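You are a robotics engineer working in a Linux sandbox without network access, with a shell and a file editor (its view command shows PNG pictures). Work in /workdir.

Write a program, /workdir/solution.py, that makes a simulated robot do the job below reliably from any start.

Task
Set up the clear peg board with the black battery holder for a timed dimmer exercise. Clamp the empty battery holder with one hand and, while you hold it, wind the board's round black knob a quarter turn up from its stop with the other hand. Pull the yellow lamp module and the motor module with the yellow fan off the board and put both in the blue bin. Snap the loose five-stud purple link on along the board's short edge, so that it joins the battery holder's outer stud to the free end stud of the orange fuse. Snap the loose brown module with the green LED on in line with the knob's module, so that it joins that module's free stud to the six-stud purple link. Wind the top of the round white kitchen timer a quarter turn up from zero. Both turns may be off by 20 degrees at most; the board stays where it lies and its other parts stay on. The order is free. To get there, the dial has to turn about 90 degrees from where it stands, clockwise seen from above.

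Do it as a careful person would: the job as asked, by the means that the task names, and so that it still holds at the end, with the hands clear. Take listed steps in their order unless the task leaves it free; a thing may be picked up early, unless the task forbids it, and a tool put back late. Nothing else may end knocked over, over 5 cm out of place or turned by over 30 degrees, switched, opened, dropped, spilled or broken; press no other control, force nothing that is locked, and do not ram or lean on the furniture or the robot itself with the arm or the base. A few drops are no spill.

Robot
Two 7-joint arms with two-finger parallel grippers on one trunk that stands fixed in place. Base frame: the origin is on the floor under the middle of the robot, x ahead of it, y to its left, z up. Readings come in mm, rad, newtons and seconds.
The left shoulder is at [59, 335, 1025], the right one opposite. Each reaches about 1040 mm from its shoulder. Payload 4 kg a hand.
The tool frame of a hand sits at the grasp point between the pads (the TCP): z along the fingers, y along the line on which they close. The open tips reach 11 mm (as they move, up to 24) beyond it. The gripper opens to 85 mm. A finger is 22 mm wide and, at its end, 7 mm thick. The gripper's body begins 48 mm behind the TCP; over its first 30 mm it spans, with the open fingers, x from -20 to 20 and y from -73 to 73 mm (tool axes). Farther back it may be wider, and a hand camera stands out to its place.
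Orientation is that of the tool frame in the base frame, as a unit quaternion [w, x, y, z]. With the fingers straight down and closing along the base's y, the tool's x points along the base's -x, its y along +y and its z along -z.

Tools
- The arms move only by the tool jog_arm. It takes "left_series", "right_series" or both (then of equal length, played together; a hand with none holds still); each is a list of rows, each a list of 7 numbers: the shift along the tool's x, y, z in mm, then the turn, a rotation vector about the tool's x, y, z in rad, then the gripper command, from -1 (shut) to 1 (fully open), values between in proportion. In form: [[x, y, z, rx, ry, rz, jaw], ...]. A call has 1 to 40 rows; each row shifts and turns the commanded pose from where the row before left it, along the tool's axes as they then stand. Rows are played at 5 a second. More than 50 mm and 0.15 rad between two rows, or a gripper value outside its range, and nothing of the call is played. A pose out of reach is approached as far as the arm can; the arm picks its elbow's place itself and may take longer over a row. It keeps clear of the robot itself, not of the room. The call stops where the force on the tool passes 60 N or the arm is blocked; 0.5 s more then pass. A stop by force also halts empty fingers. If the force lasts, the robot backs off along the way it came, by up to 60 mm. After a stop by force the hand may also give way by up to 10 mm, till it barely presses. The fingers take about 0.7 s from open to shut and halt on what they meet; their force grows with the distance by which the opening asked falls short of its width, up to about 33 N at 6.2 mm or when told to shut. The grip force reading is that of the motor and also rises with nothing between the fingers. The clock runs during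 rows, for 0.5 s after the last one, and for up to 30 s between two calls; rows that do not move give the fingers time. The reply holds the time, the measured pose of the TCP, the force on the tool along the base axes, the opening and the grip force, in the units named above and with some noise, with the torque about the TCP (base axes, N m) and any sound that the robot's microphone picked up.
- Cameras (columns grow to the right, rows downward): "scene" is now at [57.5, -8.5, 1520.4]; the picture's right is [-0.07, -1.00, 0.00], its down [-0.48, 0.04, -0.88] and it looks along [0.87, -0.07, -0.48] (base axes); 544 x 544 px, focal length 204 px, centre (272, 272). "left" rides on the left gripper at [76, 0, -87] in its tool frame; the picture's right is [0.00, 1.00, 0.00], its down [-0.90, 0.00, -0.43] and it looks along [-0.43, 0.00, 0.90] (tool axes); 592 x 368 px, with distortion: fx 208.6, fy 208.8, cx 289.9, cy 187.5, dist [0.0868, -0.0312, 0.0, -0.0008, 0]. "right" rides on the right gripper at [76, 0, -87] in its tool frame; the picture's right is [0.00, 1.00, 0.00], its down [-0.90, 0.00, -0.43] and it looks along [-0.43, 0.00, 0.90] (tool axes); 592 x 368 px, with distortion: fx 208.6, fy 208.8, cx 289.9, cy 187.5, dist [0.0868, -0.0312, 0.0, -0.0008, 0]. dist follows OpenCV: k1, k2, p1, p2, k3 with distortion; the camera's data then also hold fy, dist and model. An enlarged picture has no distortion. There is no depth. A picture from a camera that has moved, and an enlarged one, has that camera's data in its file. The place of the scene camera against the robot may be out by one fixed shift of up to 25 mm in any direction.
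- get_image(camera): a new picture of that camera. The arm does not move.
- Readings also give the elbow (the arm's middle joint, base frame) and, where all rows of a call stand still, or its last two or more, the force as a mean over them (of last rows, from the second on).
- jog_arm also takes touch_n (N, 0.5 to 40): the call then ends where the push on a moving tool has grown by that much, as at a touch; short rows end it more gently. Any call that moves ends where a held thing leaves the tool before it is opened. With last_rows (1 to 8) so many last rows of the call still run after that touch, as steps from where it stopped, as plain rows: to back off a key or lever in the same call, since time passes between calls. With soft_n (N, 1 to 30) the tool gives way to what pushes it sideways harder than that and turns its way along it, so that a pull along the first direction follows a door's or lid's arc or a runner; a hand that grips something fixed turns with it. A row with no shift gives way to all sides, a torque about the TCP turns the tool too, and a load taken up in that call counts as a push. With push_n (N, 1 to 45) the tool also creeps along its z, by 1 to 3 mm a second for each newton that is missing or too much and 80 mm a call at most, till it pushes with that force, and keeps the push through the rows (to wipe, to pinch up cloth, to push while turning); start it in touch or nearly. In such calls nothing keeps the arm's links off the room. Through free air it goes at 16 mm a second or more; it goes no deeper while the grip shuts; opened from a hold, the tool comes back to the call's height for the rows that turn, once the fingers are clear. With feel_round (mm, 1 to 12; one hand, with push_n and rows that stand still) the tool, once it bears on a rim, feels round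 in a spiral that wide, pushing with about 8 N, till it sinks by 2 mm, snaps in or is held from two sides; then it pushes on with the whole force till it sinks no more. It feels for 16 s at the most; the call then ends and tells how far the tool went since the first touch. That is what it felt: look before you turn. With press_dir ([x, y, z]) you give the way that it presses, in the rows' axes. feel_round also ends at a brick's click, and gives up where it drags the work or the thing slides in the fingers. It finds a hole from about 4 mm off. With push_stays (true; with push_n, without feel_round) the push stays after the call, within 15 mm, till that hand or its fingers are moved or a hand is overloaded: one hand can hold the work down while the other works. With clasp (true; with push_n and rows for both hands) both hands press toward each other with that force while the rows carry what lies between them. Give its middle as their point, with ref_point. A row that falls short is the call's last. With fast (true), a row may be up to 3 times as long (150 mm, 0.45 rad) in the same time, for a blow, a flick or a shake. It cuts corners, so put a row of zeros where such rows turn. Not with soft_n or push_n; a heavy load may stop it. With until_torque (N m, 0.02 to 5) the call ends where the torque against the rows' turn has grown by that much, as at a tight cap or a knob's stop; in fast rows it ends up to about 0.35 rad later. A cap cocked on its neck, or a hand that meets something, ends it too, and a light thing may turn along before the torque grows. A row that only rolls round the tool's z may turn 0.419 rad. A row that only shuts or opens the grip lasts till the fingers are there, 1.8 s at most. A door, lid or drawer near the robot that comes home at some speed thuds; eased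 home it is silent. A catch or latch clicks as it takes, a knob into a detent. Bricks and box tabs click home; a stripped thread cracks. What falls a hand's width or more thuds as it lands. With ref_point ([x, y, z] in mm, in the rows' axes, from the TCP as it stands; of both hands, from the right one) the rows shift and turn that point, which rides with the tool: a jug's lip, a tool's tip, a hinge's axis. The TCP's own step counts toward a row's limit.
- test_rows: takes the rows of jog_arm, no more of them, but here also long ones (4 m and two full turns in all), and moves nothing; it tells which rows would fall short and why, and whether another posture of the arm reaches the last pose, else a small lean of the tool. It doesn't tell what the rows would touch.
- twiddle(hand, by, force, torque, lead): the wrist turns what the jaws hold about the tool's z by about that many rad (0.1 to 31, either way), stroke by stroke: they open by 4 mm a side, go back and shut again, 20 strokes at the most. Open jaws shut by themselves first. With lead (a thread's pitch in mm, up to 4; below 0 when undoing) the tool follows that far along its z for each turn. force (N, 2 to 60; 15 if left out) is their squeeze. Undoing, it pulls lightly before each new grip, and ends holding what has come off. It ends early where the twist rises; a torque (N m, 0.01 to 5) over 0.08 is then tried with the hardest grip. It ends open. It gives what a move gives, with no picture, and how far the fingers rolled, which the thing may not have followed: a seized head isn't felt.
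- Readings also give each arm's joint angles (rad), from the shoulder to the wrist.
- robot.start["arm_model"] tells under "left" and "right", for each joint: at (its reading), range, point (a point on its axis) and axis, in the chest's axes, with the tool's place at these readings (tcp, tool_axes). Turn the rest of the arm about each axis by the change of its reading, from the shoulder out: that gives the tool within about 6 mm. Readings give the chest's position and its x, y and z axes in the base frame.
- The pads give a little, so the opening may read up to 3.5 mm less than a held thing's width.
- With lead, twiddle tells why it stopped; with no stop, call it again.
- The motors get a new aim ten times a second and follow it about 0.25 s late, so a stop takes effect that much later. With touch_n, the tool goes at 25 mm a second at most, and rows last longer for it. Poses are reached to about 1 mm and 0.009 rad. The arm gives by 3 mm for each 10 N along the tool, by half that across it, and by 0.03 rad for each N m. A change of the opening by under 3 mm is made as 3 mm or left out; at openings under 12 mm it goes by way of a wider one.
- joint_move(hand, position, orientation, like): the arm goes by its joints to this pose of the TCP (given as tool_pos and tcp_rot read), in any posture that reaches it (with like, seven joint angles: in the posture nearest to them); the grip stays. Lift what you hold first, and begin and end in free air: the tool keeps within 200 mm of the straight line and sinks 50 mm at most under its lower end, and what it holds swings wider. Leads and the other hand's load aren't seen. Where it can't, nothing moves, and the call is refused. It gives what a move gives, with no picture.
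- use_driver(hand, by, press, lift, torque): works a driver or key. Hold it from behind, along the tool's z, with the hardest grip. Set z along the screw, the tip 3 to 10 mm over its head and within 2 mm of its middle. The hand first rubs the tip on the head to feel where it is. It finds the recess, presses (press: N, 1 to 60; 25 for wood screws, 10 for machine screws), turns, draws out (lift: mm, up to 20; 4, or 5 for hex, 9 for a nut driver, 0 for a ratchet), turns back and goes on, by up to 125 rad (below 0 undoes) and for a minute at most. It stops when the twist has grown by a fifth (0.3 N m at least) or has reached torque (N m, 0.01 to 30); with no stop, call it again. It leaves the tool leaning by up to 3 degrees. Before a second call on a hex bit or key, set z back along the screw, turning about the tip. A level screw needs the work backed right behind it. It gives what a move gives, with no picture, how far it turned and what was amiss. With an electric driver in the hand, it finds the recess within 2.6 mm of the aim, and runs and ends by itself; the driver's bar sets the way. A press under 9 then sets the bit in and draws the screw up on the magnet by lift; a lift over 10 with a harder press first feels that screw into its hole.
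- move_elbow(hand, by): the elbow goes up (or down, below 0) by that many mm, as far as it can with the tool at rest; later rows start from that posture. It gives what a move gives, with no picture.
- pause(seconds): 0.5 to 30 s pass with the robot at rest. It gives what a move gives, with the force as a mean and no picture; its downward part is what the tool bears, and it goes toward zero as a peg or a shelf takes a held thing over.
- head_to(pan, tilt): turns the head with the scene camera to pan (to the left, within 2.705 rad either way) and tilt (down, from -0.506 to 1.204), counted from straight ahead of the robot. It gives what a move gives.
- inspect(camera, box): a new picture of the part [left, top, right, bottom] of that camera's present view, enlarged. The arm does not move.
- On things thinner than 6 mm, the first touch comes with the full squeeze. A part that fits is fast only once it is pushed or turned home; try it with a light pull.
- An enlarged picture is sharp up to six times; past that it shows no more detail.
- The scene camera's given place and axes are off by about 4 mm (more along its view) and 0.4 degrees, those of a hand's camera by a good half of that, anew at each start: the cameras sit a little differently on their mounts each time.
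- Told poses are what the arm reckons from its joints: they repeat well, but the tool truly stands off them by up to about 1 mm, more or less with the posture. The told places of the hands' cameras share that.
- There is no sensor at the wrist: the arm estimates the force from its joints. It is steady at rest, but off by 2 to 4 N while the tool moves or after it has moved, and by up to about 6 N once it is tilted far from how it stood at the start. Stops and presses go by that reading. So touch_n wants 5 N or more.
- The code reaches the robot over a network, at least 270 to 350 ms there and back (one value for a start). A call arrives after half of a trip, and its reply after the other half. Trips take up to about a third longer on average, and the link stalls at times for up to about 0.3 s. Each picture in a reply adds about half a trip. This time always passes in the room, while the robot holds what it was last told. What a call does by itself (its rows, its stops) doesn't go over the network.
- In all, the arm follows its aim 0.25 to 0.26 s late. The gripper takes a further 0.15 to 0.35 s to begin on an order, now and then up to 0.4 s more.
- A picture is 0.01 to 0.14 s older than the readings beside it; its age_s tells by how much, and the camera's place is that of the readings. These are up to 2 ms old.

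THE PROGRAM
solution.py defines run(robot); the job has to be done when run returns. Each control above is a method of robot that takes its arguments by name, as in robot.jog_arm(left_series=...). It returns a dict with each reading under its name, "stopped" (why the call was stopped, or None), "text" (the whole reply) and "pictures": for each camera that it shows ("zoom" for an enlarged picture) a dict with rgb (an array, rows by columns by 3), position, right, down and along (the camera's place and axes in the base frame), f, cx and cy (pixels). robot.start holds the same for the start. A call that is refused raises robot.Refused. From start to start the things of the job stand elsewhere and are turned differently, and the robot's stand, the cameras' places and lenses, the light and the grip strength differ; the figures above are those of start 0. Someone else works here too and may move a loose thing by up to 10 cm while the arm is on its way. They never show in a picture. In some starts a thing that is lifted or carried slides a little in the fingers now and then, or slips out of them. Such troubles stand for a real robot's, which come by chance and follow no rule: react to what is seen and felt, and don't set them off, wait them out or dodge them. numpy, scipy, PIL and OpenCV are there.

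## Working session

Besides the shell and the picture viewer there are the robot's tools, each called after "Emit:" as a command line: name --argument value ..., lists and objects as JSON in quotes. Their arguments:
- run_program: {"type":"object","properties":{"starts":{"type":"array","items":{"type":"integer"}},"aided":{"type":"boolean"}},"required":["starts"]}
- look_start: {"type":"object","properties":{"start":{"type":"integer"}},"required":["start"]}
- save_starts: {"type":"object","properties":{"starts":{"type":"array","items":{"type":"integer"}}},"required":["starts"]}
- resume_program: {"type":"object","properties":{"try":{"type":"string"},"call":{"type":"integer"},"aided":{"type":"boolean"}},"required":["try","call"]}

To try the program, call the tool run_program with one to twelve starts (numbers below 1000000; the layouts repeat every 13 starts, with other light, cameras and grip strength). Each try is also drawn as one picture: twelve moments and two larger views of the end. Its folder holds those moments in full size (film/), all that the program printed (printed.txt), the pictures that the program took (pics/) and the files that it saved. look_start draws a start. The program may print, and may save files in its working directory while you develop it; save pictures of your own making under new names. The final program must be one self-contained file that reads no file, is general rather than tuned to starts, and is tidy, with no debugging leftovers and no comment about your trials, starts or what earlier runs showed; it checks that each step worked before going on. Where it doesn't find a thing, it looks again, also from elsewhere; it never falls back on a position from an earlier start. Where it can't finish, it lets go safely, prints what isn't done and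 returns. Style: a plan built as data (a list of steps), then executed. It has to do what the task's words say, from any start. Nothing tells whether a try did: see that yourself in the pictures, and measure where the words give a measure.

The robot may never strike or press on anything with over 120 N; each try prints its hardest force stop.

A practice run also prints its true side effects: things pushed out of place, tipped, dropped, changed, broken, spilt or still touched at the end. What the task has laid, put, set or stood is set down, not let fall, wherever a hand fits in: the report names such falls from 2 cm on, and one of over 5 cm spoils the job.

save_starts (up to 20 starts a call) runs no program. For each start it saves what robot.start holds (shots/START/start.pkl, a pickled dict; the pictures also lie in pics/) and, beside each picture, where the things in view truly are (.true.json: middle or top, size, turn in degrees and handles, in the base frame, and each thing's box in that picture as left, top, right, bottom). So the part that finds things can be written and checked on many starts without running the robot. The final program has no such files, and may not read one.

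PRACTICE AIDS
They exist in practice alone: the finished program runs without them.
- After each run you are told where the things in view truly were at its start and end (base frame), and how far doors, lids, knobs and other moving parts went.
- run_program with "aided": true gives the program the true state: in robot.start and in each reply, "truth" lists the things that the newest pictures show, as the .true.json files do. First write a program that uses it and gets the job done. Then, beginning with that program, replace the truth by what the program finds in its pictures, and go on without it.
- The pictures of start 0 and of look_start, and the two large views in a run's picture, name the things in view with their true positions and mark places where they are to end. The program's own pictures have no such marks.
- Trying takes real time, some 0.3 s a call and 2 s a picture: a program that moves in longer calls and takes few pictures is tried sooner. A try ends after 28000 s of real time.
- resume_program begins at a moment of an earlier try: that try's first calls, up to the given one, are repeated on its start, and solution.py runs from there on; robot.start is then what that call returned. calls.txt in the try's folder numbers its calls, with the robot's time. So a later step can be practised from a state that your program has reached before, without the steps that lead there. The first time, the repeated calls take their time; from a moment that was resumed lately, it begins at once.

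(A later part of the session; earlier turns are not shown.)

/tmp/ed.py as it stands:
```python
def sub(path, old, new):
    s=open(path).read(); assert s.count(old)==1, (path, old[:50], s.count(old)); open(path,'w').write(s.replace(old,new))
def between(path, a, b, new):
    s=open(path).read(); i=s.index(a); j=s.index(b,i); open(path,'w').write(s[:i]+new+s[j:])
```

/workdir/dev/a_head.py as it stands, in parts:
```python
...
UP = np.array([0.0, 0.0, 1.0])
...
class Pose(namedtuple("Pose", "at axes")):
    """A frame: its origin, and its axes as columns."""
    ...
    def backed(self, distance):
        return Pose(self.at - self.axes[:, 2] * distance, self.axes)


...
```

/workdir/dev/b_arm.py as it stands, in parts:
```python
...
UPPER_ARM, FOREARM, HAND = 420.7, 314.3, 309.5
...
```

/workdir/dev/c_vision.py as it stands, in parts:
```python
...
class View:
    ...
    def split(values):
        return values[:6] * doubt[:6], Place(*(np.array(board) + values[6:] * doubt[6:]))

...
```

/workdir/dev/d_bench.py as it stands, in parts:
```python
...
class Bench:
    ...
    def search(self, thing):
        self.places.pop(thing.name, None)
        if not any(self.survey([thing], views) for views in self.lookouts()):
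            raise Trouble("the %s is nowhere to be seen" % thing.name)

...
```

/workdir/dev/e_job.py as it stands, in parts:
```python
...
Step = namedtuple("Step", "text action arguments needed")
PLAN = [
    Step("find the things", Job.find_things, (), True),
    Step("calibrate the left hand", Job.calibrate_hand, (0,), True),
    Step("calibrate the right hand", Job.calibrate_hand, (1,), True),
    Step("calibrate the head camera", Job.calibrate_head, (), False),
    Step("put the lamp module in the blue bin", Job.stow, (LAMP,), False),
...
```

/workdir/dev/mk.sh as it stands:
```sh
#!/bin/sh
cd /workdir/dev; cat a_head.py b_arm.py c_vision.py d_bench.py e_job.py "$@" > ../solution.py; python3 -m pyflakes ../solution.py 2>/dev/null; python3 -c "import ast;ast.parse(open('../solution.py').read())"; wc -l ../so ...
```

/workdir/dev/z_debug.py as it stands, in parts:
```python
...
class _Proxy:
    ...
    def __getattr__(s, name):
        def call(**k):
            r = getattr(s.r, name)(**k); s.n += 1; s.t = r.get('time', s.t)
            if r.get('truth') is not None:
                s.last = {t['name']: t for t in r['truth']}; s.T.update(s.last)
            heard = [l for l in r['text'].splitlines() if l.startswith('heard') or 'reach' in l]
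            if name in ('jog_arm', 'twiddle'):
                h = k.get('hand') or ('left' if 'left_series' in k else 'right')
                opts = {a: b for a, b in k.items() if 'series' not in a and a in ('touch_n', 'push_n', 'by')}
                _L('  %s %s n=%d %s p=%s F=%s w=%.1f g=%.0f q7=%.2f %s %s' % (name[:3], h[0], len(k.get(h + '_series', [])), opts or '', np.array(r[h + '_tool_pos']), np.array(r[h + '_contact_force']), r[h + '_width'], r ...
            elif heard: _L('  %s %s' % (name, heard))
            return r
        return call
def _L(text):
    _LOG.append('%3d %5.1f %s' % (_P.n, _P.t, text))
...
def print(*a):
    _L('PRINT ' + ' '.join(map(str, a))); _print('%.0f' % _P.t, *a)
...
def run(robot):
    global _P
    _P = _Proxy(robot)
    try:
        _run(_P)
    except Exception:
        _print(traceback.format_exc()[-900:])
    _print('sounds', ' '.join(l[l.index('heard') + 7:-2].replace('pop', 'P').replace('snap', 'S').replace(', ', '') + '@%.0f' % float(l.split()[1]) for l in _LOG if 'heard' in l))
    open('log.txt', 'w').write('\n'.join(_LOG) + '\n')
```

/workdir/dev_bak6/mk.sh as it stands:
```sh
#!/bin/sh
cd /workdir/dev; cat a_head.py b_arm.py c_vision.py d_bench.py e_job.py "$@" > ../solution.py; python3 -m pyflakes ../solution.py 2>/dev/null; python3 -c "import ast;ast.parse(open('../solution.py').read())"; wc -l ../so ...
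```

View /workdir/runs/055_start8/film.png

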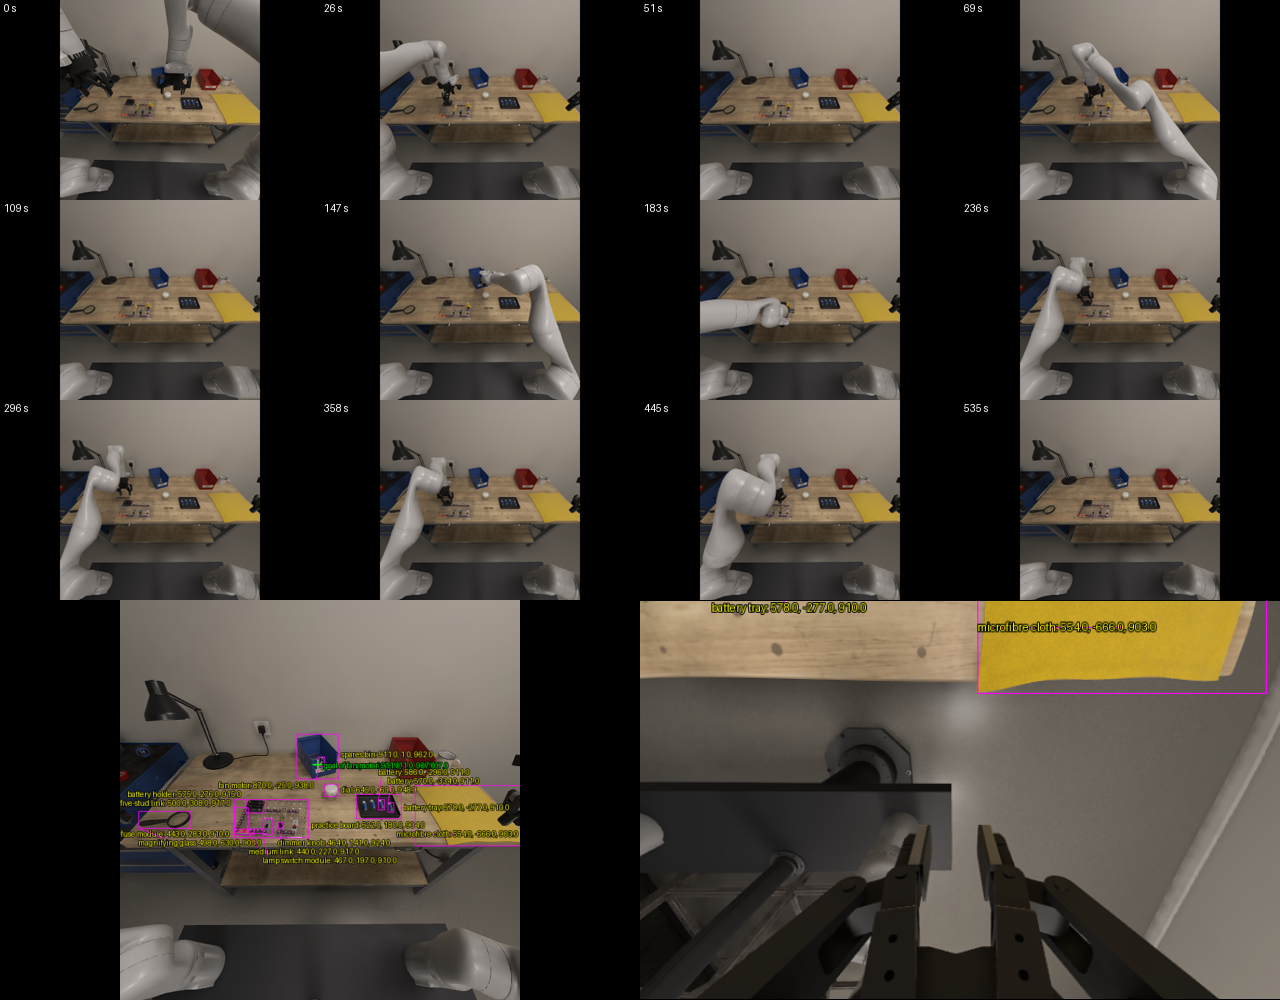

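```bash
cd /workdir/dev; cat > /tmp/e1.py <<'EOF'
exec(open('/tmp/ed.py').read())
Z='/workdir/dev/z_debug.py'
sub(Z,"q7=%.2f %s %s' %","q7=%.2f sw=%.2f %s %s' %")
sub(Z,"r[h + '_joint angles'][6], (r['stopped']","r[h + '_joint angles'][6], _swivel(r, h), (r['stopped']")
sub(Z,"def _L(text):","""def _swivel(r, h):
    side = 1 if h == 'left' else -1; w, x, y, z = r[h + '_tcp_rot']; S = np.array(_P.start['chest position']) + [60, 330 * side, 0]
    W = Pose(np.array(r[h + '_tool_pos']), Rotation.from_quat([x, y, z, w]).as_matrix()).backed(HAND).at; a = (W - S) / np.linalg.norm(W - S)
    up = UP - a * a[2]; up /= np.linalg.norm(up); e = np.array(r[h + '_elbow']) - S
    return math.atan2(e @ np.cross(up, a) * side, e @ up)
def _L(text):""")
sub(Z,"for l in _LOG if 'heard' in l))","for l in _LOG if 'heard:' in l))")
sub(Z,"if name in ('jog_arm', 'twiddle'):","if name in ('jog_arm', 'joint_move', 'move_elbow'):")
EOF
python3 /tmp/e1.py; cat > y_elbow.py <<'EOF'


def _elb(self):
    arm = self.arms[0]
    print('start', np.array(arm.reading['left_joint angles']).round(2).tolist(), _swivel(arm.reading, 'left'), np.array(arm.reading['right_joint angles']).round(2).tolist(), _swivel(arm.reading, 'right'))
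    for by in (60, -40):
        r = self.robot.move_elbow(hand='left', by=by); print(by, _swivel(r, 'left'), r['text'][:200])
    r = self.robot.joint_move(hand='left', position=list(r['left_tool_pos']), orientation=list(r['left_tcp_rot']), like=[-0.241, 0.113, 0.0, 1.213, -0.073, 1.84, -0.5])
    print(np.array(r['left_joint angles']).round(2).tolist(), _swivel(r, 'left'), r['text'][:200])
PLAN[:] = [Step('elbow', _elb, (), False)]
EOF
./mk.sh y_elbow.py z_debug.py
```

```text
1708 ../solution.py
```

Emit:
resume_program --try "055_start8" --call 80

```text
start 8: the program ran to its end; ended at 230 s after 3 calls; force stops 0; side effects: none; picture: runs/056_start8/film.png
truly, at the start (base frame, mm): battery holder middle [573.0, 273.0, 915.0], turned -93.0 degrees; dimmer knob middle [462.0, 138.0, 924.0], turned to 0.0 degrees (shut 0.0, open 270.0); lamp module middle [521.0, 191.0, 928.0], turned -93.0 degrees; spares bin middle [911.0, 1.0, 962.0], turned -67.0 degrees; fan motor middle [515.0, 79.0, 929.0], turned -93.0 degrees; practice board middle [520.0, 177.0, 904.0], turned -93.0 degrees; dial middle [644.0, -70.0, 948.0], turned to 0.0 degrees (shut 0.0, open 355.0); fan middle [515.0, 79.0, 950.0], turned to -0.0 degrees (shut 0.0, open 360.0); fan key middle [459.0, 82.0, 920.0], slid to -0.0 (shut 0.0, open 3.0); green led module middle [520.0, -92.0, 906.0], turned 0.0 degrees; push key module middle [459.0, 82.0, 911.0], turned -93.0 degrees; medium link middle [433.0, 111.0, 917.0], turned -93.0 degrees; dimmer module middle [462.0, 138.0, 911.0], turned -93.0 degrees; medium link middle [438.0, 223.0, 917.0], turned -93.0 degrees; fuse module middle [441.0, 279.0, 910.0], turned -93.0 degrees; lamp switch module middle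 [465.0, 194.0, 910.0], turned -93.0 degrees
truly, at the end (base frame, mm): battery holder middle [573.0, 274.0, 915.0], turned -93.0 degrees; dimmer knob middle [462.0, 139.0, 924.0], turned to 0.0 degrees (shut 0.0, open 270.0); lamp module middle [836.0, -18.0, 913.0], turned 86.0 degrees; spares bin middle [911.0, 1.0, 962.0], turned -67.0 degrees; fan motor middle [870.0, -25.0, 938.0], turned 62.0 degrees; practice board middle [520.0, 178.0, 904.0], turned -93.0 degrees; dial middle [644.0, -70.0, 948.0], turned to 0.0 degrees (shut 0.0, open 355.0); fuse module middle [441.0, 280.0, 910.0], turned -93.0 degrees; magnifying glass middle [498.0, 630.0, 909.0], turned -80.0 degrees; medium link middle [438.0, 224.0, 917.0], turned -93.0 degrees; battery middle [570.0, -334.0, 911.0], turned -4.0 degrees; lamp switch module middle [465.0, 195.0, 910.0], turned -93.0 degrees; microfibre cloth middle [554.0, -666.0, 903.0], its own corners [[383.0, -502.0, 903.0], [392.0, -826.0, 904.0], [715.0, -823.0, 903.0], [706.0, -500.0, 905.0]], 100% lying open; battery middle [586.0, -296.0, 911.0], turned 2.0 degrees; battery tray middle [578.0, -277.0, 910.0], turned 0.0 degrees; battery middle [585.0, -258.0, 911.0], turned 2.0 degrees
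truly, parts that move: dimmer knob turns from 0 (shut) to 270 (open) degrees: 0 at the start, 0 to 0 on the way, 0 at the end; dial turns from 0 (shut) to 355 (open) degrees: 0 at the start, 0 to 0 on the way, 0 at the end; fan turns from 0 (shut) to 360 (open) degrees: -0 at the start, -0.2 to 30.1 on the way, 30.1 at the end; fan key slides from 0 (shut) to 3 (open) mm: -0 at the start, -0 to -0 on the way, -0 at the end
0 start [0.61, -0.19, 0.92, 1.52, 0.15, 1.73, 0.32] 0.2963236508672925 [-0.27, -0.09, 0.23, 1.52, 0.02, 1.71, 0.51] 0.06049351869638472
224 60 0.11352859730948714 time: 224.0
left_tool_pos: [300.4, 471.4, 1180.8]
left_tcp_rot: [0.0, 1.0, 0.0, 0.001]
left_contact_force: [-0.4, -0.1, -2.0]
left_wrist_torque: [-0.02, -0.13, -0.28]
left_width: 31.2
left_gripper_for
227 -40 0.8236705908079217 time: 227.3
left_tool_pos: [300.2, 470.9, 1180.8]
left_tcp_rot: [0.0, 1.0, 0.0, 0.001]
left_contact_force: [0.4, -1.5, -1.2]
left_wrist_torque: [0.12, 0.02, -0.06]
left_width: 31.2
left_gripper_force:
230 [0.49, -0.16, 0.84, 1.52, 0.12, 1.72, 0.36] 0.24367791581714426 time: 230.1
left_tool_pos: [300.1, 471.4, 1180.9]
left_tcp_rot: [-0.001, 1.0, -0.001, 0.002]
left_contact_force: [-0.7, -1.2, -1.9]
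left_wrist_torque: [0.02, -0.25, 0.07]
left_width: 31.2
left_gripper
230 All steps are done.
sounds
```

```bash
cd /workdir/runs; grep -A42 "== snap on the five" 055_start3571/log.txt | cut -c1-210; echo; grep -A22 "== snap on the five" 055_start6/log.txt | cut -c1-210
```

```text
595 1298.0 == snap on the five-stud link {'pop': 1}
596 1302.9   jog l n=17  p=[646.1 325.7 994.9] F=[1.1 0.3 0.3] w=24.8 g=0 q7=1.50  
597 1302.9 MEASURE l five-stud link ok [651.4 330.5 899.3  -0.1] truth ([650.0, 330.0, 905.0], 0.0, 0, None)
598 1304.8   jog l n=2  p=[651.2 330.5 974.6] F=[-0.3 -0.8 -0.7] w=24.8 g=0 q7=1.51  
599 1307.7   jog l n=10 {'touch_n': 8.0} p=[651.5 330.5 924.4] F=[0.5 0.3 0.4] w=24.8 g=0 q7=1.50  
600 1309.6   jog l n=2  p=[651.5 330.2 924.5] F=[0.6 0.2 0.8] w=13.2 g=30 q7=1.49  
601 1311.7   jog l n=6  p=[651.4 330.2 949. ] F=[ 0.3  1.9 -1.1] w=13.2 g=30 q7=1.50  
602 1313.2   jog l n=3  p=[651.2 330.3 974.8] F=[0.9 1.3 1.2] w=13.2 g=30 q7=1.50  
603 1317.1   jog l n=15  p=[ 516.9  270.1 1007.2] F=[1.2 0.1 0. ] w=13.2 g=30 q7=-0.07  
604 1317.1 MEASURE l peg board ok [544.8 143.5 899.3 -90. ] truth ([544.0, 143.0, 904.0], -90.0, 0, None)
605 1320.0   jog l n=2  p=[517.5 270.1 986.3] F=[ 0.6 -0.3 -0.1] w=13.2 g=30 q7=-0.07  
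606 1320.0 SIGHT_HOLD ([56.0, 28.0, -0.0, -28.0, -56.0], [[1.0, 2.1], [1.0, 2.0], [1.0, 1.7], [1.0, 1.3], [1.0, 0.9]], ([-0.1, -0.9, 5.9], np.float64(-1.0), 1))
607 1323.2   jog l n=9 {'touch_n': 5.0} p=[517.4 269.7 943.6] F=[-0.7 -0.6  0.7] w=13.2 g=30 q7=-0.07  
608 1325.0   jog l n=3 {'touch_n': 5.0} p=[517.9 269.6 938.3] F=[0.3 0.2 1.1] w=13.2 g=30 q7=-0.06 3 (left hand): the force on the tool changed by as much as w 
608 1325.0 RELEASE five-stud link [517.5 269.6 913.1] err [0.9 0.1 1.6]
609 1326.8   jog l n=2  p=[517.9 269.6 938.3] F=[ 0.6 -0.1  0.3] w=22.0 g=0 q7=-0.06  
610 1328.6   jog l n=5  p=[516.7 269.6 986.6] F=[ 0.   0.2 -1.1] w=22.0 g=0 q7=-0.08  
611 1330.2   jog l n=3  p=[ 516.6  269.6 1016.3] F=[-0.3  0.2  0.2] w=25.2 g=0 q7=-0.08  
612 1330.2 MEASURE l five-stud link ok [519.7 270.4 912.8 -91.5] truth ([518.0, 270.0, 918.0], 89.0, 0, None)
613 1331.9   jog l n=1  p=[519.6 270.3 995.8] F=[ 0.2 -0.5  0. ] w=25.2 g=0 q7=-0.05  
614 1331.9 MEASURE l peg board ok [544.7 143.2 899.3 -89.9] truth ([544.0, 143.0, 904.0], -90.0, 0, None)
614 1331.9 OFF_SEAT 4.3
614 1331.9 PRINT snap on the five-stud link: the five-stud link does not lie on its studs
614 1331.9 OFF_SEAT 4.3
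615 1334.8   jog l n=3  p=[ 519.2  270.3 1007.9] F=[-0.2 -0.8 -0.5] w=25.2 g=0 q7=-0.05  
616 1334.8 MEASURE l five-stud link FAILED [519.7 270.4 912.8 -91.5] truth ([518.0, 270.0, 918.0], 89.0, 0, None)
617 1337.3   jog l n=4  p=[ 485.   271.1 1028.7] F=[-0.3  0.6  0.3] w=25.2 g=0 q7=-0.07  
618 1337.3 MEASURE l five-stud link ok [519.3 270.5 913.1 -91.6] truth ([518.0, 270.0, 918.0], 89.0, 0, None)
619 1339.8   jog l n=4  p=[ 519.9  271.  1008.5] F=[-0.6  0.6  0.2] w=25.2 g=0 q7=-0.05  
620 1340.9   jog l n=1  p=[520.  270.2 989.2] F=[ 0.7 -0.3 -0.4] w=25.2 g=0 q7=-0.05  
621 1343.7   jog l n=10 {'touch_n': 8.0} p=[519.6 270.2 938.9] F=[-0.3 -0.2 -0.2] w=25.2 g=0 q7=-0.04  
622 1345.4   jog l n=2  p=[519.6 270.2 939.2] F=[-0.3 -0.2 -0.1] w=13.2 g=30 q7=-0.04  
623 1347.4   jog l n=6  p=[518.9 270.4 963.5] F=[-0.4  0.2 -0.9] w=13.2 g=29 q7=-0.04  
624 1348.9   jog l n=3  p=[519.8 270.1 989.2] F=[-0.1 -0.4  0.3] w=13.2 g=30 q7=-0.05  
625 1350.4   jog l n=3  p=[ 516.6  269.2 1007.8] F=[-0.4 -0.2  0.5] w=13.2 g=30 q7=-0.09  
626 1350.4 MEASURE l peg board ok [544.8 143.2 899.3 -90. ] truth ([544.0, 143.0, 904.0], -90.0, 0, None)
627 1353.3   jog l n=2  p=[517.3 269.3 987.4] F=[ 0.  -1.   0.6] w=13.2 g=30 q7=-0.08  
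628 1353.3 SIGHT_HOLD ([-56.0, -28.0, -0.0, 28.0, 56.0], [[-1.1, -0.1], [-1.0, 0.0], [-1.1, 0.2], [-1.1, 0.4], [-1.1, 0.3]], ([-0.7, -1.1, 5.7], np.float64(1.0), 0))
629 1356.5   jog l n=9 {'touch_n': 5.0} p=[517.7 269.3 943.7] F=[-0.2  0.3  0. ] w=13.2 g=30 q7=-0.07  
630 1358.0   jog l n=3 {'touch_n': 5.0} p=[517.5 269.4 939.1] F=[-0.6  0.1  0.3] w=13.2 g=29 q7=-0.07 3 (left hand): the force on the tool changed by as much as w 
630 1358.0 RELEASE five-stud link [517.4 269.4 913. ] err [0.6 0.2 1.5]
631 1359.7   jog l n=2  p=[517.5 269.4 939.1] F=[-0.5  0.1 -0.2] w=22.0 g=0 q7=-0.07  
632 1361.5   jog l n=5  p=[517.8 269.5 987.6] F=[0.6 0.  0.3] w=22.0 g=0 q7=-0.09  

468 1068.8 == snap on the five-stud link 
469 1074.0   jog l n=20  p=[681.6 229.2 994.6] F=[-1.7 -1.7  1.2] w=25.6 g=0 q7=1.32  
470 1074.0 MEASURE l five-stud link ok [685.9 230.  899.    0. ] truth ([687.0, 230.0, 905.0], 0.0, 0, None)
471 1076.1   jog l n=2  p=[686.7 230.6 974. ] F=[-1.2  0.5  1.5] w=25.6 g=0 q7=1.32  
472 1078.9   jog l n=10 {'touch_n': 8.0} p=[686.4 230.2 924. ] F=[-2.4  0.2  2.5] w=25.6 g=0 q7=1.30  
473 1080.5   jog l n=2  p=[686.3 230.1 924.3] F=[-2.3  0.3  2.8] w=13.3 g=35 q7=1.30  
474 1082.7   jog l n=6  p=[686.9 230.6 948.6] F=[-2.8 -0.5 -0.2] w=13.3 g=35 q7=1.31  
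475 1084.1   jog l n=3  p=[686.2 230.3 974.1] F=[-4.3  0.   0.3] w=13.3 g=35 q7=1.32  
476 1088.2   jog l n=15  p=[ 627.4  146.  1006.9] F=[-1.8  0.5  2.4] w=13.3 g=34 q7=-0.30  
477 1088.2 MEASURE l peg board ok [655.8  19.2 899.  -89.8] truth ([657.0, 19.0, 904.0], -90.0, 0, None)
478 1091.1   jog l n=2  p=[627.3 145.  986.8] F=[0.1 0.3 3.1] w=13.3 g=35 q7=-0.32  
479 1091.1 SIGHT_HOLD ([56.0, 28.0, 0.0, -28.0, -56.0], [[0.0, -0.8], [0.0, -0.9], [-0.1, -1.1], [-0.1, -1.5], [-0.1, -1.9]], ([0.0, 0.4, 6.5], np.float64(-1.0), 1))
480 1094.1   jog l n=9 {'touch_n': 5.0} p=[627.1 145.4 958.3] F=[-2.1 -0.3  2.3] w=13.3 g=35 q7=-0.31 8 (left hand): the force on the tool changed by as much as w 
481 1095.6   jog l n=3  p=[627.3 144.4 986.2] F=[-4.6  0.1  1.2] w=13.3 g=35 q7=-0.31  
482 1099.5   jog l n=15  p=[686.3 230.8 996.5] F=[-1.1 -1.3  2.4] w=13.3 g=34 q7=1.33  
483 1103.0   jog l n=13 {'touch_n': 5.0} p=[686.4 229.6 931.8] F=[-2.9  0.4  2.2] w=13.3 g=35 q7=1.30  
484 1104.6   jog l n=4 {'touch_n': 5.0} p=[686.7 230.  924.2] F=[-3.2 -0.3  6.4] w=13.3 g=35 q7=1.30  
484 1104.6 RELEASE five-stud link [686.8 229.9 898.9] err [ 59.4  84.8 -12.3]
485 1106.3   jog l n=2  p=[686.5 230.1 923.4] F=[-3.8  0.4  4.9] w=22.0 g=0 q7=1.31  
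486 1108.6   jog l n=7  p=[687.1 229.7 995.9] F=[-0.9 -1.7  3.2] w=22.0 g=0 q7=1.33  
486 1108.6 PRINT snap on the five-stud link: the five-stud link met something above its studs
487 1110.3   jog l n=3  p=[685.7 230.9 995.1] F=[-2.  -1.7  3.6] w=25.2 g=0 q7=1.33  
488 1110.3 MEASURE l five-stud link ok [685.7 229.7 899.   -0. ] truth ([687.0, 230.0, 905.0], 0.0, 0, None)
```

```bash
cd /workdir/runs; cat > /tmp/q11.py <<'EOF'
import glob,re,numpy as np
np.set_printoptions(precision=1,suppress=True,linewidth=200)
def vec(s): return np.array([float(v) for v in s.split()])
rows=[]
for f in sorted(glob.glob('/workdir/runs/0[45]*/log.txt')):
    L=open(f).read().splitlines()
    for i,l in enumerate(L):
        m=re.search(r'RELEASE (\S+).*\[(.*)\] err \[(.*)\]',l)
        if not m: continue
        err=vec(m[3])
        if abs(err[:2]).max()>4: continue
        ps=[vec(re.search(r'p=\[(.*?)\]',x)[1]) for x in L[i-6:i] if ' jog ' in x][-3:]
        if len(ps)<3: continue
        off=[x for x in L[i:i+14] if 'OFF_SEAT' in x]
        r=[p[:2]-ps[-1][:2]+err[:2] for p in ps]
        rows.append(np.concatenate(r+[[err[2], float(off[0].split()[-1]) if off else np.nan, m[1]=='LED']]))
R=np.array(rows); print(len(R)); 
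ok=np.abs(R[:,:2]).max(axis=1)<3; R=R[ok]
a=R[:,0:2].ravel(); b=R[:,2:4].ravel(); c=R[:,4:6].ravel()
print('std',a.std().round(2),b.std().round(2),c.std().round(2),'c-b',(c-b).std().round(2),'c-(a+b)/2',(c-(a+b)/2).std().round(2))
print(np.corrcoef([a,b,c]).round(2).tolist())
print(R[np.argsort(-R[:,7])][:14])
print(np.nanmean(R[:,7]))
EOF
python3 /tmp/q11.py
```

```text
43
std 0.75 0.47 0.54 c-b 0.41 c-(a+b)/2 0.54
[[1.0, 0.18, 0.12], [0.18, 1.0, 0.68], [0.12, 0.68, 1.0]]
[[ 0.5  0.6  0.4  0.2  0.9  0.1  1.6  4.3  0. ]
 [-0.4 -0.7  0.5  0.7  0.9  0.6  1.6  4.2  0. ]
 [-0.4  0.3 -0.1 -0.3 -0.1 -0.1  1.2  2.9  0. ]
 [ 0.6 -1.2  0.3 -0.4  0.4 -0.3  1.1  1.8  1. ]
 [-0.8  0.1 -0.4  0.6  0.1  0.5  1.1  1.1  0. ]
 [ 0.6 -1.6 -0.5  0.3 -0.7 -0.1  1.3  0.9  0. ]
 [-2.9 -0.3  0.5 -0.4  1.  -0.5  2.3  0.9  1. ]
 [-0.6 -0.8 -0.3  0.3  0.3  0.7  1.3  0.9  0. ]
 [ 0.1 -0.7  0.3  0.6  0.6  0.6  0.8  0.8  0. ]
 [ 0.  -0.3  0.4 -0.3  1.  -0.2  1.2  0.8  0. ]
 [ 0.1 -0.5  0.8 -0.7  1.3 -0.7  1.   0.8  0. ]
 [ 0.2  0.1 -0.3  0.5  0.6  0.2  1.2  0.7  0. ]
 [ 0.   0.1 -0.1  0.1 -0.2  0.1  1.2  0.7  0. ]
 [ 0.4 -0.1  0.9  0.6  0.1  0.3  1.3  0.7  0. ]]
0.8552631578947368
```

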